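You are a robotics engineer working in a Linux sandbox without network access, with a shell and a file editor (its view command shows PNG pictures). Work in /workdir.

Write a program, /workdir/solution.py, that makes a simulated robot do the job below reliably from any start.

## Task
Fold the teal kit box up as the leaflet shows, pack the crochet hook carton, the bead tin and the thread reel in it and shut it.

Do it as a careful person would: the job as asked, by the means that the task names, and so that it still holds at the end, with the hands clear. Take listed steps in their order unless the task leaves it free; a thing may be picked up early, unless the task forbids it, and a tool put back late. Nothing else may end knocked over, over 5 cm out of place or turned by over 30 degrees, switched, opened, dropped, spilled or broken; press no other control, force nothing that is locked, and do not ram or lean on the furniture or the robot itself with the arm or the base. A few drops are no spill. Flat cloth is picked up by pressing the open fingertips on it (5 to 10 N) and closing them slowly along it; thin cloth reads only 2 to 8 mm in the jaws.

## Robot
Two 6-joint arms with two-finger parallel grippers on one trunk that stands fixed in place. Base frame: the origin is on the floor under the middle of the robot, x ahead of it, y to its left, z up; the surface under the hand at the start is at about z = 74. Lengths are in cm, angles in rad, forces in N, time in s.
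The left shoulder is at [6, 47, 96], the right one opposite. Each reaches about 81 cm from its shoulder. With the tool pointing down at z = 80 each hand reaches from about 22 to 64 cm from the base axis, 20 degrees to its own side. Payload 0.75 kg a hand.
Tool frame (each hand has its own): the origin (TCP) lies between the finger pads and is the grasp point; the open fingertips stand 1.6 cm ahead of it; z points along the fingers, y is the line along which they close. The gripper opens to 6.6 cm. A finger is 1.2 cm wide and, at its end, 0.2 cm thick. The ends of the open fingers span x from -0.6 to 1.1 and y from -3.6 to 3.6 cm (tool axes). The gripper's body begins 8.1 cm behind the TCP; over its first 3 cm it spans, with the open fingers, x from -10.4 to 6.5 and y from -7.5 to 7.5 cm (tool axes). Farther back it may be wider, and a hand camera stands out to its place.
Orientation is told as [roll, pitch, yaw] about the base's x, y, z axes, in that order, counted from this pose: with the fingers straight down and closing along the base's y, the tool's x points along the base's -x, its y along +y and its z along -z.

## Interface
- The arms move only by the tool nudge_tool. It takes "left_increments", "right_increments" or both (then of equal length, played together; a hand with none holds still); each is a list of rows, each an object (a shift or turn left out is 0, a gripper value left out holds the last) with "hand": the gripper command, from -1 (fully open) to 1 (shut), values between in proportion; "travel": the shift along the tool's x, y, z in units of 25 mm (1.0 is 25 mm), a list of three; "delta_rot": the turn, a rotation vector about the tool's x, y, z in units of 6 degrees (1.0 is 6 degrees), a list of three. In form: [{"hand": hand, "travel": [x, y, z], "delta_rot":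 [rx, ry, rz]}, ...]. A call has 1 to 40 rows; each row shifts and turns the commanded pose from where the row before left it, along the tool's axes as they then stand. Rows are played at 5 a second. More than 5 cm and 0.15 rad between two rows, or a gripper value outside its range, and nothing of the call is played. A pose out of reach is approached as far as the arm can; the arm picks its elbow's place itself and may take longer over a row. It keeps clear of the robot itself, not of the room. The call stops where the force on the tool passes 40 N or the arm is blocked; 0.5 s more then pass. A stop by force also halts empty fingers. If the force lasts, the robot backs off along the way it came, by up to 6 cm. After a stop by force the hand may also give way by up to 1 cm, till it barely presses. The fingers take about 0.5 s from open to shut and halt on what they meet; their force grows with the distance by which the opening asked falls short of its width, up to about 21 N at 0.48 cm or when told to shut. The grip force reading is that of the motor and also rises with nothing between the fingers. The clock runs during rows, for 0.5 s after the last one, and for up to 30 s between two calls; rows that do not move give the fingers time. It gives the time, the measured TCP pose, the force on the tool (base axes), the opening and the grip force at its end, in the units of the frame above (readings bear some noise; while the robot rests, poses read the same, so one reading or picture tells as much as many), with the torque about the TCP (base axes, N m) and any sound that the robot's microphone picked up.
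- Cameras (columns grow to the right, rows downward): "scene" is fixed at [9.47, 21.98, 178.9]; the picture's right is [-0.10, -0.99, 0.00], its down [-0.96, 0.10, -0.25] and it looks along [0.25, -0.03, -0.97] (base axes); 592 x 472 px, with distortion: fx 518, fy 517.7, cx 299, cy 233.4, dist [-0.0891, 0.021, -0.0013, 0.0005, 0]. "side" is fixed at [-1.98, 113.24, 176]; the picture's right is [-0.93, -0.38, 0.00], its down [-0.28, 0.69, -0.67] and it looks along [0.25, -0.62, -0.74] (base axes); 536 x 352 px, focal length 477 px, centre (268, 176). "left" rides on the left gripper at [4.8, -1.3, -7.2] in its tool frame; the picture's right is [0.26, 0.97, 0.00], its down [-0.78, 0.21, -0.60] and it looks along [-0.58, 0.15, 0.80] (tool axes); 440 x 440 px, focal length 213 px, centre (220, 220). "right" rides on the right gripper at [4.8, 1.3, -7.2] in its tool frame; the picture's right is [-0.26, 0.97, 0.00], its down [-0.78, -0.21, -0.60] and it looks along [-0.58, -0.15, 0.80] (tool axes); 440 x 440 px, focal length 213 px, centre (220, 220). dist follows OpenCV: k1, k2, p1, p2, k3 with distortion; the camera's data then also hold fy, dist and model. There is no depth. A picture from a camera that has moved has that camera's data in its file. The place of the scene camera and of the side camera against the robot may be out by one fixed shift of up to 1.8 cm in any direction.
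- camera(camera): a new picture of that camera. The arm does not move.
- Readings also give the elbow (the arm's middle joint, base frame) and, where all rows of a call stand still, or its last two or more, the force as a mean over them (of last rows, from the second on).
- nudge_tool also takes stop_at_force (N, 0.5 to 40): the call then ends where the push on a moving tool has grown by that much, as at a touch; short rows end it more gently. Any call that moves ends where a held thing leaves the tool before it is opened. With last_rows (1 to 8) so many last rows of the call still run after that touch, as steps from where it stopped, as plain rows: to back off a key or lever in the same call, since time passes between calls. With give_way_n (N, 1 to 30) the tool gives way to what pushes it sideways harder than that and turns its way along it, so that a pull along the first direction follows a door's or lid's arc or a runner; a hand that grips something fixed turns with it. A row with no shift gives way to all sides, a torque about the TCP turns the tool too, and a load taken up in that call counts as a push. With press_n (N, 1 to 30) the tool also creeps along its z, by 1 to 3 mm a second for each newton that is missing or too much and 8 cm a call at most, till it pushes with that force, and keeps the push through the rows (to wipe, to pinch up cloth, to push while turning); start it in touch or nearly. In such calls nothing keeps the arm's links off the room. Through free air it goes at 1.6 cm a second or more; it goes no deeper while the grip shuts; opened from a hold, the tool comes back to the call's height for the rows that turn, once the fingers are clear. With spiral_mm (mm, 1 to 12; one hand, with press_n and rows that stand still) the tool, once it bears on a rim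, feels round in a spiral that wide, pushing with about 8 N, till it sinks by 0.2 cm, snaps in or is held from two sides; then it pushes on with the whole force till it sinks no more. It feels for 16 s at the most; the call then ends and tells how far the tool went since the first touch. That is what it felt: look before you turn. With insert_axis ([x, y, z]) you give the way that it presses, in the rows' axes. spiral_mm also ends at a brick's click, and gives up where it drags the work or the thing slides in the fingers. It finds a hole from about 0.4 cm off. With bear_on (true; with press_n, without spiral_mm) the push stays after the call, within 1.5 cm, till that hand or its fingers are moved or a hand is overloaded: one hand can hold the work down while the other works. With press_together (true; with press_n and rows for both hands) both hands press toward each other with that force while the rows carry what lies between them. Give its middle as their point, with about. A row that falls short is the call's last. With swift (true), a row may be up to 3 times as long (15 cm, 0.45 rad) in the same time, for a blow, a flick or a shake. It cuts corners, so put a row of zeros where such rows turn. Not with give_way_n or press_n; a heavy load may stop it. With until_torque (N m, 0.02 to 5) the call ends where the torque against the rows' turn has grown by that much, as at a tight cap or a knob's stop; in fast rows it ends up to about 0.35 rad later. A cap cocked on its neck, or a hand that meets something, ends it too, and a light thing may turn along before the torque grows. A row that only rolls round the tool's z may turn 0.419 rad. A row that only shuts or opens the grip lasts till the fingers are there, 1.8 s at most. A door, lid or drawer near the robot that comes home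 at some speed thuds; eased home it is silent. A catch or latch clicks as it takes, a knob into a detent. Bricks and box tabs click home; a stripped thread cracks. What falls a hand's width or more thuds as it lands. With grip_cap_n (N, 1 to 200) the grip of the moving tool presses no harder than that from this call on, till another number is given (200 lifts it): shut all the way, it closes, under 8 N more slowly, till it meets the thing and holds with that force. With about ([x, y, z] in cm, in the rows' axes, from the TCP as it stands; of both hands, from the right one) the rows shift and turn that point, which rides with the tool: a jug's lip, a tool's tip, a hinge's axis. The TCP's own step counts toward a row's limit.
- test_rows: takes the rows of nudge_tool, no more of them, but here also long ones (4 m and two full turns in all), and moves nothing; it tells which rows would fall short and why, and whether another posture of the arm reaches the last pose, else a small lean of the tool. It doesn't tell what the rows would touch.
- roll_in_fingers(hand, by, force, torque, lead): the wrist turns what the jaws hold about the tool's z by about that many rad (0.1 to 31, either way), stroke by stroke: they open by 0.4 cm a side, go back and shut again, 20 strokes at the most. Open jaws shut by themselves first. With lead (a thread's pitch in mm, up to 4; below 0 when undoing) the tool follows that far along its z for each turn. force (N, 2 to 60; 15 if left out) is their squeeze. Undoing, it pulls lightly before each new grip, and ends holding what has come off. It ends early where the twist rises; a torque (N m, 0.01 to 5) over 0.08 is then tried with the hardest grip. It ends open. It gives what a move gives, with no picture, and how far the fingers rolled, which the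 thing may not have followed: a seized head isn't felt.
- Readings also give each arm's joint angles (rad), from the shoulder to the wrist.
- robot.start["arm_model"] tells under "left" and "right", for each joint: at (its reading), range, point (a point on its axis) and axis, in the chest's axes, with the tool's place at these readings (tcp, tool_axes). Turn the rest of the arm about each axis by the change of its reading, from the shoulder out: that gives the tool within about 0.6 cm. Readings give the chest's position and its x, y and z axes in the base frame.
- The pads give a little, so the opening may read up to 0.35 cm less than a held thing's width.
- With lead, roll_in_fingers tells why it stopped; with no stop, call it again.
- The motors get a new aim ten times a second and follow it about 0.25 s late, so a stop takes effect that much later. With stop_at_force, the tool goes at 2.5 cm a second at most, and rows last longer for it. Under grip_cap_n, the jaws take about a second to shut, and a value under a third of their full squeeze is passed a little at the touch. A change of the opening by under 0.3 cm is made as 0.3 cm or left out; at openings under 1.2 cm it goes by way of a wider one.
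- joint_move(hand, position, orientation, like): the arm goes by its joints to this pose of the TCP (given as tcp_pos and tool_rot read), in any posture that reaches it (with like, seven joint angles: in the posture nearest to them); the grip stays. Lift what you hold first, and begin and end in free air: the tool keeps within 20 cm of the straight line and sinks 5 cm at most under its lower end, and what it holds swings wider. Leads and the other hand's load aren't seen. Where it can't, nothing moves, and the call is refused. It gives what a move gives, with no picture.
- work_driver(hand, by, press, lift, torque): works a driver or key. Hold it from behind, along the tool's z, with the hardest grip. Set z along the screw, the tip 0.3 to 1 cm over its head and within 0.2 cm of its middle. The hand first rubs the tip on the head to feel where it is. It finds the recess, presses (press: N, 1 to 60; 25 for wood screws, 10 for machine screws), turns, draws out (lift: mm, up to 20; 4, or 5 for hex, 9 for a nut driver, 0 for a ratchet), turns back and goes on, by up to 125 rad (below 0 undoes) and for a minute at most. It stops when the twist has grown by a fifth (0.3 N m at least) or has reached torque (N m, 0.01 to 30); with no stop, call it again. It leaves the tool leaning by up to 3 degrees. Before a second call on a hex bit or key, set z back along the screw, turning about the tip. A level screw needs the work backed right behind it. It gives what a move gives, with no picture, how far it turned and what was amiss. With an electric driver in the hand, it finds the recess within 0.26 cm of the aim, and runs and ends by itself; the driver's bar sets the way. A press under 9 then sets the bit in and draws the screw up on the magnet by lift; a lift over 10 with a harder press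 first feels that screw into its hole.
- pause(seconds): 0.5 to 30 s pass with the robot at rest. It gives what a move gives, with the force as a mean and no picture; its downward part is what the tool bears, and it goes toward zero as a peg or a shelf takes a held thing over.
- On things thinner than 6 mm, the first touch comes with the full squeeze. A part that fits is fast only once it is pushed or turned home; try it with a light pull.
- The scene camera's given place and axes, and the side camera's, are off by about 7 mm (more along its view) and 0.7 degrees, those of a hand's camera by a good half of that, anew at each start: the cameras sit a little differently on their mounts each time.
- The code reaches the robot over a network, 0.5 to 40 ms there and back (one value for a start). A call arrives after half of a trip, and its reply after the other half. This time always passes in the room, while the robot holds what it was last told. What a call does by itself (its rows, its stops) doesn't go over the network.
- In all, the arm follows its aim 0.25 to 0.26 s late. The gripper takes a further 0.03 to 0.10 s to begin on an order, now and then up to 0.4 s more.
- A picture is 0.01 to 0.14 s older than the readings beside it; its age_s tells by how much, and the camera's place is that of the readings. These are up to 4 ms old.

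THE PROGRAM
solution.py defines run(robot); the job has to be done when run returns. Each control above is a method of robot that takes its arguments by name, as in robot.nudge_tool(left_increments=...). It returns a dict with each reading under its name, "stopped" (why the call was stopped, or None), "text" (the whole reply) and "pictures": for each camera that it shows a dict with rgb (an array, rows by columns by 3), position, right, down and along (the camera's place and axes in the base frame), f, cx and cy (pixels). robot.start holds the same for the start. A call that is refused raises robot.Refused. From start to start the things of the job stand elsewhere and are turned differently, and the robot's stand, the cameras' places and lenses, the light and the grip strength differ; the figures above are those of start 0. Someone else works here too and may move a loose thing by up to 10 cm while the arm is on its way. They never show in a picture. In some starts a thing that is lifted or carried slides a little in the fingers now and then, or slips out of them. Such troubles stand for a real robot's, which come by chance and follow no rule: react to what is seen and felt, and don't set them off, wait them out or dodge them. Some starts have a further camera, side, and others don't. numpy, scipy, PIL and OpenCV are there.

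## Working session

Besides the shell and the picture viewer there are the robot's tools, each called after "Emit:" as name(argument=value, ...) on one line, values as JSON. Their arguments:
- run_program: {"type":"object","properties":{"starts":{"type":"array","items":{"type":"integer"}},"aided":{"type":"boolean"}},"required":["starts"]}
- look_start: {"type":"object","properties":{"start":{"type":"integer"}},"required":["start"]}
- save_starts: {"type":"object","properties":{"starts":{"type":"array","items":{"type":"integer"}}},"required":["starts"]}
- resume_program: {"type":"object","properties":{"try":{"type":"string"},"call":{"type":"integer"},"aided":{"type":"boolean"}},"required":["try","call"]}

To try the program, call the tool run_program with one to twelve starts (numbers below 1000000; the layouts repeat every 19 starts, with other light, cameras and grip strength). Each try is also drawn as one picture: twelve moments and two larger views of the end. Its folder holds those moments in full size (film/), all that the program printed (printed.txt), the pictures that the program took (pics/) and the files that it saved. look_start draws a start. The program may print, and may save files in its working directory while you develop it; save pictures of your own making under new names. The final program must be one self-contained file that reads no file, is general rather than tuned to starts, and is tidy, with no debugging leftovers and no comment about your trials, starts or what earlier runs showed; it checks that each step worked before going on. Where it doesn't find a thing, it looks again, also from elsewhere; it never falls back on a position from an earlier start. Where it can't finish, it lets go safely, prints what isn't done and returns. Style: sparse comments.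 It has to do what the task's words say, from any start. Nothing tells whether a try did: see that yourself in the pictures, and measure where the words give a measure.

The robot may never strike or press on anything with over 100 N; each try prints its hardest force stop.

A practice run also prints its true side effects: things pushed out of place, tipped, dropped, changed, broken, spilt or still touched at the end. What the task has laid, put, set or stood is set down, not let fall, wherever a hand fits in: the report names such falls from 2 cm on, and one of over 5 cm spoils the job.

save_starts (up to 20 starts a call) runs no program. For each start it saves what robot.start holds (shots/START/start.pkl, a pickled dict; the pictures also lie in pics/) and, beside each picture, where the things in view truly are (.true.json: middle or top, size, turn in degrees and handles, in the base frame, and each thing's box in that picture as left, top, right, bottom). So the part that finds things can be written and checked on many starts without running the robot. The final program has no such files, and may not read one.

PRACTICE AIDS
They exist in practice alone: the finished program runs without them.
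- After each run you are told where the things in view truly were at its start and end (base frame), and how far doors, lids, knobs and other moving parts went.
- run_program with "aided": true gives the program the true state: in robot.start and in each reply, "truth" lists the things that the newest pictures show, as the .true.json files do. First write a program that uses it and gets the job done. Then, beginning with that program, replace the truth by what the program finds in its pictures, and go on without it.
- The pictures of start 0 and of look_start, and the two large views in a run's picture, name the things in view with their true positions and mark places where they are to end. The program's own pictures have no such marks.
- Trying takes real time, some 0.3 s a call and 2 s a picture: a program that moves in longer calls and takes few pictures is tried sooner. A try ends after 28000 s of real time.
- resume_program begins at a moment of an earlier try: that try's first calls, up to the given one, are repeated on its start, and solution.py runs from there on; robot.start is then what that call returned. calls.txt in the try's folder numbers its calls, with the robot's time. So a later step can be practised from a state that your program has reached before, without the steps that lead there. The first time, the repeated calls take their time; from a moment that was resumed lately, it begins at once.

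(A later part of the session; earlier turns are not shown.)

```bash
cd /workdir && ls && cat xlib.py
```

```text
dry.py
e1.py
e10.py
e11.py
e12.py
e13.py
e14.py
e15.py
e16.py
e2.py
e3.py
e4.py
e5.py
e6.py
e7.py
e8.py
e9.py
fitk.py
fr.py
fr2.py
leaf.py
mk.sh
montage.py
pics
plot.py
pm.py
prim.py
prim_old.py
prim_old2.py
rect.py
runs
shots
solution.py
start0
tab.py
top.py
v
xlib.py
import numpy as np, cv2, json, pickle
from scipy.spatial.transform import Rotation as Rot
R0=np.diag([-1.,1,-1])
def R_of(rpy): return Rot.from_euler('xyz',rpy).as_matrix()@R0
def rpy_of(R): return Rot.from_matrix(R@R0).as_euler('xyz')
def rv2R(v): return Rot.from_rotvec(v).as_matrix()
def A(*a): return np.array(a,float)
def unit(v): return np.asarray(v,float)/np.linalg.norm(v)
def frame(z,y):
    z=unit(z); y=np.asarray(y,float); y=unit(y-z*(y@z)); return np.column_stack([np.cross(y,z),y,z])
def grip(gap): return float(np.clip(1-2*gap/6.6,-1,1))
SH={'left':A(6,47,96),'right':A(6,-47,96)}
def ik(a,p,R):
    w=p-20*R[:,2]-SH[a]; r=np.hypot(w[0],w[1]); d=np.hypot(r,w[2]); L1,L2=30.594,30.0
    if d>L1+L2-.05: return None
    psi=np.arctan2(w[1],w[0])
    el=np.arctan2(w[2],r)+np.arccos((L1*L1+d*d-L2*L2)/(2*L1*d))
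    q2=np.pi/2-el-np.arctan2(6,30); q4=np.arccos((d*d-L1*L1-L2*L2)/(2*L1*L2))
    e=A(np.cos(psi),np.sin(psi),0); n=A(-e[1],e[0],0)
    f=e*np.cos(el-q4)+A(0,0,1)*np.sin(el-q4); dn=np.cross(n,f)
    z=R[:,2]; q6=np.arccos(np.clip(z@f,-1,1)); roll=np.arctan2(z@n,z@dn)
    n6=unit(np.cross(f,z)); q7=np.arctan2(np.cross(n6,R[:,1])@z,n6@R[:,1])
    return A(psi,q2,q4,roll,q6,q7,d)
def fk(a,q):
    psi,q2,q4,roll,q6,q7=q[:6]; el=np.pi/2-q2-np.arctan2(6,30); up=A(0,0,1)
    e=A(np.cos(psi),np.sin(psi),0); n=A(-e[1],e[0],0)
    f=e*np.cos(el-q4)+up*np.sin(el-q4); dn=np.cross(n,f)
    w=SH[a]+30.594*(e*np.cos(el)+up*np.sin(el))+30*f
    z=f*np.cos(q6)+np.sin(q6)*(dn*np.cos(roll)+n*np.sin(roll)); n6=unit(np.cross(f,z))
    y=n6*np.cos(q7)+np.cross(z,n6)*np.sin(q7)
    return w+20*z,np.column_stack([np.cross(y,z),y,z])
def loads(q):
    el=np.pi/2-q[1]-np.arctan2(6,30); r1=np.cos(el); r2=np.cos(el-q[2])
    r3=np.cos(el-q[2])*np.cos(q[4])+np.sin(el-q[2])*np.sin(q[4])*np.cos(q[3])
    return r1,r2,r3
def band(q):
    r1,r2,r3=loads(q); g1=r1+.6*r2+.15*r3; g2=r2+.25*r3
    return A(-.002,-.0267+.0136*g1,-.0173+.0105*g2,-.004,-.0055,-.004),A(.004,-.0007+.0257*g1,.0032+.0063*g2,.004,.0047,.004)
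KQ=A(90,265,227,12,37,10)
def sag(a,q,F):
    p=fk(a,q)[0]; return np.array([(fk(a,q+d)[0]-p)@F/1e-2 for d in np.eye(6)*1e-4])/KQ
def wrap(x): return (x+np.pi)%(2*np.pi)-np.pi
class Bot:
    def __init__(s,robot):
        s.r=robot; s.last=robot.start; s.cmd={}; s.des={}; s.state={}; s.log=[]; s.n=0; s.truth={}
        for a in ('left','right'): s.sync(a)
        s.note(robot.start,'start')
    def pose(s,a): return np.array(s.last[a+'_tcp_pos']),R_of(s.last[a+'_tool_rot'])
    def sync(s,a): s.cmd[a]=s.pose(a); s.des.pop(a,None)
    def resume(s,run,n,off=0):
        L=[r for r in pickle.load(open('/workdir/runs/%s/log.pkl'%run,'rb')) if r['n']<=n-off]; s.cmd=dict(L[-1]['cmd']); s.n=n; s.log[0].update(n=n,cmd=dict(s.cmd))
        for r in L:
            for t in r.get('truth',[]) or []: s.truth[t['name'].replace('teal kit box ','').replace('teal kit ','')]=t
        if not DRY: s.note(s.r.start,'resume')
        if DRY: s.r.p=dict(s.cmd); s.r.start['truth']=[]; s.last=s.r.reply()
    def note(s,r,tag):
        for t in r.get('truth',[]) or []: s.truth[t['name'].replace('teal kit box ','').replace('teal kit ','')]=t
        s.log.append(dict(r,tag=tag,cmd=dict(s.cmd),n=s.n))
    def save(s): pickle.dump(s.log,open('log.pkl','wb'))
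    def rows(s,a,way,step,turn):
        p,R=s.cmd[a]; out=[]
        for w in way:
            q,S=np.array(w[0],float),w[1]
            rv=Rot.from_matrix(R.T@S).as_rotvec()
            n=int(max(1,np.ceil(np.linalg.norm(q-p)/step-1e-6),np.ceil(np.linalg.norm(rv)/turn-1e-6)))
            Rk=R
            for k in range(n):
                r={'travel':[float(v) for v in Rk.T@(q-p)/n/2.5],'delta_rot':[float(v) for v in rv/n/np.radians(6)]}
                if len(w)>2 and w[2] is not None: r['hand']=grip(w[2])
                out.append(r); Rk=Rk@rv2R(rv/n)
            p,R=q,S
        return out,(p,R)
    def move(s,left=None,right=None,step=3.0,turn=0.12,tag='',**kw):
        rows={};end={}
        for a,w in (('left',left),('right',right)):
            if w: rows[a],end[a]=s.rows(a,w,step,turn)
        n=max(len(v) for v in rows.values())
        for a in rows: rows[a]+=[{'travel':[0,0,0]}]*(n-len(rows[a]))
        for k in range(0,n,40):
            r=s.r.nudge_tool(**{a+'_increments':v[k:k+40] for a,v in rows.items()},**kw); s.n+=1
            s.last=r
            extra=[l for l in r['text'].split('\n') if not l.startswith(('left_','right_','chest','time_s','left joints','right joints','stops so far'))]
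            if r['stopped'] or extra: print('   >>',s.n,str(r['stopped'] or extra)[:170])
            cut=bool(r['stopped']) or 'out of reach' in r['text']
            if cut: break
        for a in rows:
            if cut: s.sync(a)
            else: s.cmd[a]=end[a]
        s.note(r,tag); return r
    def go(s,left=None,right=None,step=2.0,turn=0.08,tag='',lin=None,**kw):
        W={}
        for a,way in (('left',left),('right',right)):
            if not way: continue
            p,R=s.des.get(a) or s.pose(a); qp=ik(a,*s.pose(a))[:6]; out=[]
            if a in s.des: e,F,fp=s.state[a]
            else: e,F,fp=np.clip(wrap(qp-ik(a,*s.cmd[a])[:6]),*band(qp)),np.zeros(3),np.zeros(6)
            first=True
            for w in way:
                q,S=np.array(w[0],float),w[1]; rv=Rot.from_matrix(R.T@S).as_rotvec()
                G=np.asarray(w[3],float) if len(w)>3 else np.zeros(3)
                n=int(max(1,np.ceil(np.linalg.norm(q-p)/step-1e-6),np.ceil(np.linalg.norm(rv)/turn-1e-6),np.ceil(np.linalg.norm(G-F)/4-1e-6)))
                for k in range(1,n+1):
                    j=ik(a,p+(q-p)*k/n,R@rv2R(rv*k/n))
                    if j is None or j[1]>1.21 or j[4]<.15 or j[4]>2.15 or abs(j[5])>3.0: raise RuntimeError('unreachable %s %s %s'%(a,q,j))
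                    j=j[:6]; lo,hi=band(j)
                    if first and a in s.des: qp=ik(a,p,R)[:6]
                    first=False
                    e=np.clip(e-wrap(j-qp)*8,lo,hi); qp=j
                    ff=sag(a,j,F+(G-F)*k/n)
                    e=np.clip(e-(ff-fp)*8,lo,hi); fp=ff
                    out.append(fk(a,j-e+ff)+(w[2] if len(w)>2 else None,))
                p,R,F=q,S,G
            W[a]=out[-1:] if lin else out; s.des[a]=(p,R); s.state[a]=(e,F,fp)
        return s.move(step=lin or 4.9,turn=.145,tag=tag,**W,**kw)
    def cam(s,c,tag=''):
        r=s.r.camera(camera=c); s.n+=1; s.note(r,tag)
        if 'left_tcp_pos' in r: s.last=r
        return r['pictures'][c]
    def show(s,a,tag=''):
        p,R=s.pose(a); q,S=s.des.get(a) or s.cmd[a]
        print(s.n,tag,a,'p',p.round(2),'err',(p-q).round(2),np.degrees(Rot.from_matrix(R@S.T).as_rotvec()).round(1),'F',s.last[a+'_contact_force'],'gap',s.last[a+'_finger_gap'])
    def angles(s):
        return ' '.join('%s=%.0f'%(''.join(w[0] for w in k.split()),t['now']) for k,t in s.truth.items() if abs(t.get('now',0))>.5)+' box %s %s'%(s.truth['box']['centre'],s.truth['box']['yaw'])+' tilt %s'%s.truth['box']['tilt']
def run(robot):
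    b=Bot(robot)
    try: job(b)
    finally: b.save()
def boxframe(b):
    t=b.truth['box']; B=rv2R([0,0,np.radians(t['yaw'])]); c=A(t['centre'][0],t['centre'][1],74)
    return (lambda u,v,h: c+B@A(u,v,h)),(lambda u,v,h: B@A(u,v,h))
def at(tip,R,y=0,gap=None,x=0,F=(0,0,0)): return (np.asarray(tip)-R@A(x,y,1.6),R,gap,F)
def tipof(b,a,y=0):
    p,R=b.pose(a); return p+R@A(0,y,1.6)
UP=A(0,0,1); DRY=False
def lean(a,tip,deg,spin=0,az=0):
    d=unit((np.asarray(tip)-SH[a])*A(1,1,0)); d=rv2R([0,0,np.radians(az)])@d; t=np.radians(deg)
    return frame(d*np.sin(t)-UP*np.cos(t),np.cross(UP,d))@rv2R([0,0,np.radians(spin)])
```

```bash
cd /workdir && cat prim.py e16.py && cat dry.py
```

```text
class Crease:
    # c: point on the crease, o: outward direction of the flat flap; pitch leans the hand along the crease toward its shoulder
    def __init__(s,a,c,o,L,pitch=0,sgn=None):
        s.a,s.c,s.o,s.L=a,c,o,L; t=np.cross(UP,o); s.t=t if t@(SH[a]-c)>0 else -t; s.pitch=np.radians(pitch)
        s.sgn=sgn or (1 if np.cross(UP,c-SH[a])@o>0 else -1)
        s.x=.25 if abs(pitch)<3 else (.8 if s.R(0)[2,0]<0 else -.3)
    def R(s,roll):
        r=np.radians(roll); body=np.cos(s.pitch)*(UP*np.cos(r)-s.o*np.sin(r))+np.sin(s.pitch)*s.t
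        return frame(-body,s.sgn*(s.o*np.cos(r)+UP*np.sin(r)))
    def pt(s,out,h): return s.c+s.o*out+UP*h
    def arc(s,r,deg): return s.pt(r*np.cos(np.radians(deg)),r*np.sin(np.radians(deg))+.1)
    def outer(s,p,roll,g,cmd=None,F=(0,0,0)): return at(p,s.R(roll),s.sgn*g/2,cmd,s.x,F)
    def inner(s,p,roll,g,cmd=None,F=(0,0,0)): return at(p,s.R(roll),-s.sgn*g/2,cmd,s.x,F)
    def tip(s,b,side=1):
        p,R=b.pose(s.a); q=p+R@A(s.x,side*s.sgn*b.last[s.a+'_finger_gap']/2,1.6)-s.c; return A(q@s.o,q[2]).round(2)
def hold(b,a,h,deg=35,F=18,spin=0,az=0):
    R=lean(a,h,deg,spin,az)
    b.go(**{a:[at(h+12*UP,R,0,0),at(h+UP,R)]},step=3,turn=.14,grip_cap_n=200); b.go(**{a:[at(h,R),at(h,R,F=-F*UP)]},step=.7)
    return lambda:b.go(**{a:[at(h,R),at(h+12*UP,R)]})
def shift(b,a,d,gap=None,rv=None,n=1,**kw):
    p,R=b.cmd[a]; S=R if rv is None else rv2R(rv)@R; d=np.asarray(d,float)
    r=b.move(**{a:[(p+d*k/n,R if rv is None else rv2R(np.asarray(rv)*k/n)@R,gap) for k in range(1,n+1)]},step=4.9,turn=.145,**kw); b.des.pop(a,None); return r
def rollof(b,K): return np.degrees(np.arcsin(K.sgn*b.pose(K.a)[1][:,1]@UP))
def slack(a,W):
    J=[ik(a,w[0],w[1]) for w in W]
    if any(j is None for j in J): return -9
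    return min(min(57.5-j[6],(j[4]-.25)*10,(2.1-j[4])*10,(2.9-abs(j[5]))*10) for j in J)
def crease(a,c,o,L):
    best=None
    for pitch in (0,10,20,30):
        K=Crease(a,c,o,L,pitch); m=slack(a,[K.inner(K.pt(-d,0),r,g) for d,r,g in ((.5,0,6.6),(.5,20,5),(.5,45,5),(4.5,45,.5),(4.5,0,6.6))])
        if m>0: return K
        if best is None or m>best[0]: best=m,K
    return best[1]
def cycle(b,K,rest,name,F=17,top=45,goal=-.25,cap=7,dmax=4.3):
    a=K.a; G=lambda:b.last[a+'_finger_gap']; f=-F*UP; r=1.5; GF=lambda:b.last[a+'_gripper_force']; flat=rest<4
    def st(): return '[%.2f %.2f r%.1f g%.2f f%.1f a%.0f]'%(*K.tip(b,-1),rollof(b,K),G(),GF(),b.truth.get(name,{}).get('now',-9))
    d=min(6.6-K.L*np.cos(np.radians(rest))-(.5 if rest<30 else .7),dmax); p=K.pt(-d,.15); H=K.L*np.sin(np.radians(rest))+1.2
    b.go(**{a:[K.inner(p+(H+1.5)*UP,r,6.6,6.6),K.inner(p+H*UP,r,6.6)]},grip_cap_n=200,step=2.5,turn=.14)
    p=p-K.o*(K.tip(b,-1)[0]+d)
    b.go(**{a:[K.inner(p+.5*UP,r,6.6),K.inner(p,r,6.6),K.inner(p,r,6.6,F=f)]},step=1); s='p%.0f d%.1f '%(np.degrees(K.pitch),d)+st()
    if flat:
        for k in range(8):
            now=rollof(b,K)
            if now<goal+.2: break
            r-=max(.25,.65*(now-goal)); b.go(**{a:[K.inner(p,r,6.6,F=f)]})
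        s+=' %.2f'%rollof(b,K)
    def close(r,least,cap):
        while G()>least+.3:
            g=max(least,G()-1.5); g0=G()
            b.go(**{a:[K.inner(p,r,x,x,F=f) for x in np.linspace(g0,g,5)[1:]]},grip_cap_n=cap)
            if G()>g+.3 or DRY and rest<20: return
    if rest<20:
        b.go(**{a:[K.inner(p,r,6.6,K.L*np.cos(np.radians(rest))-.7,F=f)]},grip_cap_n=cap); p=p+K.o*(6.6-G())/2
    else: close(r,d+.4,8)
    s+=st(); g=G()
    if flat and GF()<cap/2: top=r
    else:
        jam=g>d+1.2; W=[]
        for t in [t for t in ([2,4,6,9,12,15,19,24,29,34,40] if flat else np.linspace(r,top,10)[1:]) if t<=top]:
            x=g if jam else d*np.cos(np.radians(t))+.4
            W.append(K.inner(p,t,x,x-1 if jam else x,F=f*(1-.3*t/45)))
        top=t; b.go(**{a:W},turn=.12,grip_cap_n=cap if jam else 12); s+=st(); f=f*.7
        if rest>10: close(top,.3,cap if jam else 14); s+=st()
    g=G()
    b.go(**{a:[K.inner(p,top+(2-top)*k**2,x,x,F=f*(1-k)) for k in np.linspace(0,1,10)[1:] for x in [g+(6.6-g)*min(1,k*1.3)]]+[K.inner(p+7*UP,2,6.6)]},grip_cap_n=200,turn=.14,step=3)
    return s
FLAPS={'left side':(-8.6,2,-1,0,5.4),'right side':(8.6,3,1,0,5.4),'inner wall':(-1,-14.1,0,-1,5.5),'left lid wing':(-8.25,23.5,-1,0,4.75),'right lid wing':(8.25,23.5,1,0,4.75),'lid flap':(0,30.1,0,1,4.65)}
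def fold(b,name,want=80,a='left'):
    u,v,ou,ov,L=FLAPS[name]
    for k in range(10):
        P,D=boxframe(b); K=crease(a,P(u,v,0),D(ou,ov,0),L)
        if k==0: b.go(**{a:[(b.pose(a)[0]*A(1,1,0)+UP*max(85,b.pose(a)[0][2]),b.pose(a)[1]),K.inner(K.pt(0,9),2,6.6,6.6)]},step=4,turn=.14); b.cam(a); P,D=boxframe(b); K=crease(a,P(u,v,0),D(ou,ov,0),L)
        rest=b.truth[name]['now']+(b.truth['wall top']['now'] if name=='inner wall' else 0) if not DRY else [0,17,26,70,85][k]
        if rest>want: return True
        s=cycle(b,K,rest,name); b.cam(a); print(b.n,s,b.angles())
def job(b):
    for name in ('left side','right side','inner wall'): print(name); fold(b,name,want=72 if name=='inner wall' else 80)
import sys,pickle,json,glob,runpy,numpy as np
from scipy.spatial import cKDTree
from xlib import *
def boxpts(x0,x1,y0,y1,z0,z1,h=.8):
    g=[np.linspace(a,b,max(2,int(abs(b-a)/h)+2)) for a,b in ((x0,x1),(y0,y1),(z0,z1))]
    P=np.stack(np.meshgrid(*g),-1).reshape(-1,3)
    on=sum(np.isclose(P[:,i],g[i][0])|np.isclose(P[:,i],g[i][-1]) for i in range(3)); return P[on>0]
BODY={a:np.vstack([boxpts(-2.8,2.3,-7.7,7.7,-9.3,-7),boxpts(-3,2,-3,3,-13,-9.3),boxpts(-10.5,-5,-2.3,2.3,-13.3,-9.6),boxpts(-5,-3,-2,2,-13,-11.5),boxpts(4.4,6.6,s*1.3-1,s*1.3+1,-8.3,-6.4),boxpts(2,4.4,s*1.3-.4,s*1.3+.4,-8.5,-7.7),boxpts(-3,3,-3,3,-22,-13,1.5)]) for a,s in (('left',-1),('right',1))}
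FING=np.vstack([boxpts(.25-w,.25+w,i,o,z,z,.6) for z in np.linspace(1.6,-7,14) for w,i,o in [(np.interp(-z,[-1.6,3.8,5,7],[.55,2.7,2.1,2.1]),np.interp(-z,[-1.6,5],[0,.6]),np.interp(-z,[-1.6,4.5],[.2,2.8]))]])
def fingers(gap): f=FING+A(0,gap/2,0); return np.vstack([f,f*A(1,-1,1)])
def hull(a,p,R,gap): return np.vstack([BODY[a],fingers(gap)])@R.T+p
class Mock:
    class Refused(Exception): pass
    def __init__(s,start):
        s.start=start; s.p={a:(np.array(start[a+'_tcp_pos']),R_of(start[a+'_tool_rot'])) for a in SH}; s.g={a:6.6 for a in SH}; s.n=0; s.t=0
    def reply(s):
        r=dict(stopped=None,text='time_s',truth=s.start['truth'],pictures={k:v for k,v in s.start['pictures'].items()},time_s=s.t)
        for a in SH: r.update({a+'_tcp_pos':list(s.p[a][0]),a+'_tool_rot':list(rpy_of(s.p[a][1])),a+'_finger_gap':s.g[a],a+'_gripper_force':0,a+'_contact_force':[0,0,0],a+'_moment':[0,0,0]})
        return r
    def nudge_tool(s,left_increments=None,right_increments=None,**kw):
        s.n+=1; rows={'left':left_increments,'right':right_increments}; n=max(len(v or []) for v in rows.values()); dm=99; zm=99; qs={a:[] for a in SH}
        for k in range(n):
            for a,v in rows.items():
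                if not v: continue
                r=v[k]; p,R=s.p[a]; s.p[a]=(p+R@A(*r.get('travel',[0,0,0]))*2.5,R@rv2R(A(*r.get('delta_rot',[0,0,0]))*np.radians(6)))
                if 'hand' in r: s.g[a]=(1-r['hand'])*3.3 if 'grip_cap_n' not in kw or kw['grip_cap_n']>30 or r['hand']<1 else s.g[a]
                j=ik(a,*s.p[a]); qs[a].append(j if j is not None else np.full(7,np.nan))
            H={a:hull(a,*s.p[a],s.g[a]) for a in SH}
            dm=min(dm,cKDTree(H['left']).query(H['right'],distance_upper_bound=12)[0].min())
            zm=min(zm,min((BODY[a]@s.p[a][1].T+s.p[a][0])[:,2].min() for a in SH)-74)
        s.t+=n*.2+.5
        txt=' '.join('%s d%.0f q6 %.1f..%.1f q7 %.1f..%.1f'%(a[0],Q[:,6].max(),Q[:,4].min(),Q[:,4].max(),Q[:,5].min(),Q[:,5].max()) for a in SH if qs[a] for Q in [np.array(qs[a])])
        if VERB or dm<2 or zm<1.5: print('   [%d] clear %.1f low %.1f'%(s.n,dm,zm),txt)
        return s.reply()
    def camera(s,camera): s.n+=1; return s.reply()
    def pause(s,seconds): s.n+=1; return s.reply()
VERB='-v' in sys.argv
if __name__=='__main__':
    k=int(sys.argv[1]); st=pickle.load(open(f'shots/{k}/start.pkl','rb')); T={}
    for f in glob.glob(f'shots/{k}/pics/*.true.json'):
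        for t in json.load(open(f))['things']: T[t['name']]=t
    st['truth']=list(T.values())
    g=runpy.run_path('solution.py'); g['run'].__globals__.update(DRY=True,band=lambda q:(np.zeros(6),np.zeros(6)),sag=lambda *a:np.zeros(6)); g['Bot'].save=lambda s:None
    m=Mock(st); g['run'](m); print('time',m.t,'calls',m.n)
```

Emit:
run_program(starts=[8], aided=true)

```text
start 8: the program ran to its end; ended at 461 s after 253 calls; force stops 0; side effects: none; picture: runs/032_start8/film.png
truly, at the start (base frame, cm): teal kit box middle [44.6, 20.3, 74.1], turned 4.0 degrees; crochet hook carton middle [44.6, -14.8, 74.8], turned -8.0 degrees; teal kit box inside top [44.6, 20.4, 74.2], turned 4.0 degrees; bead tin middle [28.6, -8.7, 74.9], turned -98.0 degrees; thread reel middle [32.6, -1.0, 74.9], turned -67.0 degrees; teal kit box left side middle [33.3, 19.5, 74.1], turned to -0.0 degrees (shut 90.0, open 0.0); teal kit box left front ear middle [34.2, 8.3, 74.1], turned to -0.0 degrees (shut 90.0, open 0.0); teal kit box front wall middle [45.5, 9.2, 74.1], turned to -0.0 degrees (shut 90.0, open 0.0); teal kit box left back ear middle [32.5, 30.5, 74.1], turned to 0.0 degrees (shut 90.0, open 0.0); teal kit box wall top middle [45.7, 6.3, 74.1], turned to -0.0 degrees (shut 90.0, open 0.0); teal kit box inner wall middle [45.9, 3.4, 74.1], turned to -0.0 degrees (shut 90.0, open 0.0); teal kit box back wall middle [43.7, 31.5, 74.1], turned to -0.0 degrees (shut 90.0, open 0.0); teal kit box right side middle [55.9, 21.2, 74.1], turned to -0.0 degrees (shut 90.0, open 0.0); teal kit box right front ear middle [56.7, 10.1, 74.1], turned to -0.0 degrees (shut 90.0, open 0.0); teal kit box left lid wing middle [32.5, 41.8, 74.1], turned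 to 0.0 degrees (shut 90.0, open 0.0); teal kit box right back ear middle [55.0, 32.3, 74.1], turned to 0.0 degrees (shut 90.0, open 0.0)
truly, at the end (base frame, cm): teal kit box middle [40.4, 24.5, 74.1], turned -2.0 degrees; crochet hook carton middle [44.6, -14.8, 74.8], turned -8.0 degrees; teal kit box inside top [40.4, 24.6, 74.2], turned -2.0 degrees; bead tin middle [28.6, -8.7, 74.9], turned -98.0 degrees; thread reel middle [32.4, -1.1, 74.9], turned -67.0 degrees; teal kit box inner wall middle [39.9, 9.7, 77.0], turned to 25.8 degrees (shut 90.0, open 0.0); teal kit box wall top middle [39.9, 10.5, 74.3], turned to 49.6 degrees (shut 90.0, open 0.0); teal kit box front wall middle [40.0, 13.3, 74.1], turned to -0.0 degrees (shut 90.0, open 0.0); teal kit box right front ear middle [49.4, 13.1, 76.7], turned to -0.5 degrees (shut 90.0, open 0.0); teal kit box left front ear middle [28.7, 13.7, 74.1], turned to 0.2 degrees (shut 90.0, open 0.0); teal kit box right side middle [49.7, 24.2, 76.7], turned to 73.9 degrees (shut 90.0, open 0.0); teal kit box left side middle [29.1, 24.9, 74.1], turned to 0.3 degrees (shut 90.0, open 0.0); teal kit box back wall middle [40.7, 35.7, 74.1], turned to -0.0 degrees (shut 90.0, open 0.0); teal kit box right back ear middle [50.1, 35.3, 76.7], turned to -0.4 degrees (shut 90.0, open 0.0); teal kit box left back ear middle [29.5, 36.0, 74.1], turned to 0.1 degrees (shut 90.0, open 0.0); kit box leaflet middle [69.8, 29.1, 87.3], turned -86.0 degrees
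truly, parts that move: teal kit box left side turns from 90 (shut) to 0 (open) degrees: -0 at the start, -0 to 0.3 on the way, 0.3 at the end; teal kit box left front ear turns from 90 (shut) to 0 (open) degrees: -0 at the start, -0 to 0.4 on the way, 0.2 at the end; teal kit box front wall turns from 90 (shut) to 0 (open) degrees: -0 at the start, -0.3 to 0.5 on the way, -0 at the end; teal kit box left back ear turns from 90 (shut) to 0 (open) degrees: 0 at the start, 0 to 0.3 on the way, 0.1 at the end; teal kit box wall top turns from 90 (shut) to 0 (open) degrees: -0 at the start, -0.1 to 96.6 on the way, 49.6 at the end; teal kit box inner wall turns from 90 (shut) to 0 (open) degrees: -0 at the start, -1.1 to 51.4 on the way, 25.8 at the end; teal kit box back wall turns from 90 (shut) to 0 (open) degrees: -0 at the start, -0.1 to 0.2 on the way, -0 at the end; teal kit box right side turns from 90 (shut) to 0 (open) degrees: -0 at the start, -0 to 143.3 on the way, 73.9 at the end
 r-1.0 g5.92 f8.9 a1][-0.32 0.26 r37.7 g4.90 f0.0 a4] rs=4 box [44.1, 19.8, 74.1] 8.0 tilt 0
153 p0 d0.7 [-0.70 0.17 r0.9 g6.50 f0.0 a4] -0.11[-0.70 0.15 r-1.0 g6.02 f8.3 a4][-0.67 0.29 r37.8 g5.09 f0.0 a14] rs=14 box [43.4, 19.8, 74.1] 9.0 tilt 0
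160 p0 d0.9 [-0.90 0.16 r1.0 g6.50 f0.1 a14][-0.91 0.17 r0.3 g5.86 f9.8 a14][-0.71 0.25 r42.7 g4.96 f6.5 a56][-0.78 0.24 r44.1 g4.96 f6.4 a58] rs=27 box [42.6, 19.8, 74.1] 9.0 tilt 0
168 p0 d1.3 [-1.20 0.16 r1.1 g6.46 f0.0 a27][-2.04 0.19 r1.0 g4.61 f5.0 a30][-1.68 0.22 r42.6 g4.22 f4.3 a75][-1.75 0.23 r44.0 g4.16 f6.2 a77] rs=38 box [41.1, 19.6, 74.1] 10.0 tilt 0
178 p0 d1.7 [-1.62 0.17 r0.9 g6.46 f0.2 a38][-1.91 0.19 r0.9 g2.18 f0.1 a80][-2.02 0.18 r43.0 g1.54 f0.1 a124][-1.81 0.34 r43.6 g0.51 f7.2 a143] rs=74 box [40.5, 19.4, 74.1] 10.0 tilt 0
inner wall
189 p10 d0.6 [-0.92 0.16 r1.4 g6.50 f0.1 a0] -0.23[-0.88 0.14 r-0.6 g6.27 f7.6 a0][-0.57 0.38 r38.8 g5.31 f0.0 a-1] wt=2 iw=-1 rs=74 box [40.0, 19.6, 74.1] 9.0 tilt 0
197 p0 d0.6 [-0.89 0.17 r1.2 g6.37 f0.1 a-1] -0.23[-0.83 0.15 r-0.3 g6.34 f6.1 a-1][-1.02 0.37 r38.2 g5.41 f0.1 a-1] wt=2 iw=-1 rs=74 box [40.0, 20.1, 74.1] 8.0 tilt 0
206 p0 d0.6 [-0.76 0.18 r1.2 g6.50 f0.2 a-1] -0.40[-0.74 0.16 r-0.9 g6.21 f4.1 a-1][-0.77 0.39 r38.1 g5.18 f0.0 a-1] wt=2 iw=-1 rs=74 box [40.1, 20.5, 74.1] 6.0 tilt 0
214 p0 d0.6 [-0.98 0.17 r1.1 g6.40 f0.0 a-1] -0.29[-0.92 0.15 r-0.4 g6.37 f7.2 a-1][-0.97 0.42 r38.0 g5.38 f0.1 a-1] wt=4 iw=-1 rs=74 box [40.1, 20.9, 74.1] 4.0 tilt 0
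223 p0 d0.6 [-0.71 0.19 r1.1 g6.50 f0.1 a-1] -0.23[-0.76 0.17 r-0.5 g6.30 f8.0 a-1][-0.66 0.46 r38.3 g5.31 f4.3 a16] wt=6 rs=74 box [40.2, 21.6, 74.1] 3.0 tilt 0
229 p0 d0.6 [-0.53 0.17 r1.1 g6.50 f0.0 a0][-0.55 0.16 r0.7 g6.02 f7.4 a0][-0.44 0.41 r43.3 g5.34 f4.6 a20] wt=9 iw=3 rs=74 box [40.2, 22.0, 74.1] 1.0 tilt 0
236 p0 d0.7 [-0.80 0.18 r1.1 g6.53 f0.1 a3][-0.80 0.17 r0.8 g6.21 f6.9 a3][-0.60 0.40 r43.0 g5.15 f3.4 a23][-0.69 0.44 r44.5 g4.96 f6.1 a35] wt=9 iw=12 rs=74 box [40.2, 22.8, 74.1] 0.0 tilt 0
243 p0 d1.0 [-0.81 0.17 r1.3 g6.50 f0.0 a12][-1.20 0.19 r1.7 g5.89 f7.1 a13][-0.94 0.41 r42.9 g4.74 f5.9 a37][-1.11 0.36 r44.5 g4.77 f6.9 a47] wt=10 iw=19 rs=74 box [40.2, 23.7, 74.1] -1.0 tilt 0
   >> 251 stopped in row 3 (left hand): the held thing left the tool; the commanded pose is now the measured one
253 p0 d1.3 [-1.31 0.14 r1.2 g6.53 f0.0 a19][-1.47 0.21 r1.5 g1.82 f0.5 a48][-1.71 0.32 r42.8 g1.18 f0.2 a51][-1.36 0.49 r44.1 g0.58 f1.8 a37] wt=50 iw=26 rs=74 box [40.4, 24.5, 74.1] -2.0 tilt 0
```

```bash
cd /workdir && cut -c1-230 runs/032_start8/printed.txt | head -24
```

```text
left side
10 p0 d0.7 [-0.97 0.18 r1.2 g6.56 f0.0 a0] -0.11[0.30 0.23 r-0.1 g4.93 f0.0 a-0]  box [44.2, 20.5, 74.1] 4.0 tilt 0
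18 p0 d0.7 [-0.67 0.18 r1.3 g6.56 f0.0 a0] -0.11[0.57 0.22 r0.1 g4.74 f1.1 a0]  box [44.2, 20.4, 74.1] 5.0 tilt 0
27 p0 d0.7 [-0.70 0.19 r1.4 g6.56 f0.1 a0] -0.52[-0.14 0.21 r-0.6 g5.92 f4.9 a0][-0.63 0.23 r36.9 g4.96 f0.0 a0]  box [44.1, 20.3, 74.1] 5.0 tilt 0
36 p0 d0.7 [-0.90 0.19 r1.3 g6.56 f0.1 a0] -0.40[-0.29 0.19 r-0.3 g5.95 f6.0 a0][-0.86 0.25 r36.6 g4.83 f0.1 a0]  box [44.3, 20.2, 74.1] 4.0 tilt 0
45 p0 d0.7 [-0.72 0.19 r1.4 g6.56 f0.0 a0] -0.40[-0.24 0.21 r-0.6 g5.98 f4.8 a0][-0.72 0.25 r36.8 g4.90 f0.1 a0]  box [44.3, 20.1, 74.1] 3.0 tilt 0
54 p0 d0.7 [-0.78 0.16 r1.2 g6.56 f0.0 a0] -0.40[-0.46 0.21 r-0.6 g6.21 f4.1 a0][-0.83 0.24 r37.2 g5.06 f0.0 a0]  box [44.3, 20.2, 74.1] 3.0 tilt 0
62 p0 d0.7 [-0.87 0.17 r1.2 g6.59 f0.0 a0] -0.23[0.45 0.20 r-0.2 g4.86 f1.1 a-0]  box [43.6, 20.2, 74.1] 3.0 tilt 0
71 p0 d0.7 [-0.76 0.19 r1.3 g6.56 f0.1 a0] -0.06[-0.36 0.20 r-0.4 g6.02 f5.4 a0][-0.78 0.23 r37.0 g4.93 f0.1 a0]  box [43.5, 20.2, 74.1] 3.0 tilt 0
80 p0 d0.7 [-0.88 0.18 r1.6 g6.53 f0.0 a0] -0.11[-0.54 0.23 r-0.2 g6.18 f4.5 a0][-1.13 0.22 r36.6 g5.12 f0.1 a0]  box [43.7, 20.2, 74.1] 2.0 tilt 0
89 p0 d0.7 [-0.76 0.17 r1.2 g6.53 f0.0 a0] -0.29[-0.10 0.21 r-0.3 g5.82 f5.6 a0][-0.54 0.24 r37.0 g4.67 f0.0 a0]  box [43.9, 20.2, 74.1] 2.0 tilt 0
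right side
100 p0 d0.7 [-0.73 0.16 r1.0 g6.50 f0.0 a0] -0.29[-0.68 0.15 r-1.0 g5.95 f8.4 a0][-0.62 0.27 r37.8 g4.96 f0.1 a0]  box [44.0, 20.3, 74.1] 4.0 tilt 0
109 p0 d0.7 [-0.77 0.18 r0.9 g6.46 f0.1 a0] -0.17[-0.82 0.18 r-1.1 g5.95 f7.1 a0][-0.71 0.26 r38.2 g4.77 f0.0 a0]  box [44.0, 20.1, 74.1] 5.0 tilt 0
118 p0 d0.7 [-0.78 0.18 r0.7 g6.50 f0.1 a0] -0.29[-0.72 0.15 r-1.0 g5.98 f4.6 a0][-0.56 0.26 r38.1 g4.80 f0.2 a1] rs=1 box [43.9, 20.0, 74.1] 6.0 tilt 0
127 p0 d0.7 [-0.61 0.16 r1.1 g6.50 f0.1 a1] -0.11[-0.59 0.16 r-0.9 g5.86 f6.2 a1][-0.47 0.27 r37.8 g4.70 f0.0 a0]  box [43.7, 19.9, 74.1] 7.0 tilt 0
135 p0 d0.7 [-0.72 0.18 r0.8 g6.50 f0.0 a0] -0.11[-0.60 0.14 r-0.5 g5.86 f6.9 a0][-0.54 0.27 r37.8 g4.90 f0.0 a1] rs=1 box [43.8, 19.9, 74.1] 7.0 tilt 0
144 p0 d0.7 [-0.64 0.16 r0.6 g6.50 f0.1 a1] -0.40[-0.57 0.13 r-1.0 g5.92 f8.9 a1][-0.32 0.26 r37.7 g4.90 f0.0 a4] rs=4 box [44.1, 19.8, 74.1] 8.0 tilt 0
153 p0 d0.7 [-0.70 0.17 r0.9 g6.50 f0.0 a4] -0.11[-0.70 0.15 r-1.0 g6.02 f8.3 a4][-0.67 0.29 r37.8 g5.09 f0.0 a14] rs=14 box [43.4, 19.8, 74.1] 9.0 tilt 0
160 p0 d0.9 [-0.90 0.16 r1.0 g6.50 f0.1 a14][-0.91 0.17 r0.3 g5.86 f9.8 a14][-0.71 0.25 r42.7 g4.96 f6.5 a56][-0.78 0.24 r44.1 g4.96 f6.4 a58] rs=27 box [42.6, 19.8, 74.1] 9.0 tilt 0
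168 p0 d1.3 [-1.20 0.16 r1.1 g6.46 f0.0 a27][-2.04 0.19 r1.0 g4.61 f5.0 a30][-1.68 0.22 r42.6 g4.22 f4.3 a75][-1.75 0.23 r44.0 g4.16 f6.2 a77] rs=38 box [41.1, 19.6, 74.1] 10.0 tilt 0
178 p0 d1.7 [-1.62 0.17 r0.9 g6.46 f0.2 a38][-1.91 0.19 r0.9 g2.18 f0.1 a80][-2.02 0.18 r43.0 g1.54 f0.1 a124][-1.81 0.34 r43.6 g0.51 f7.2 a143] rs=74 box [40.5, 19.4, 74.1] 10.0 tilt 0
inner wall
189 p10 d0.6 [-0.92 0.16 r1.4 g6.50 f0.1 a0] -0.23[-0.88 0.14 r-0.6 g6.27 f7.6 a0][-0.57 0.38 r38.8 g5.31 f0.0 a-1] wt=2 iw=-1 rs=74 box [40.0, 19.6, 74.1] 9.0 tilt 0
```

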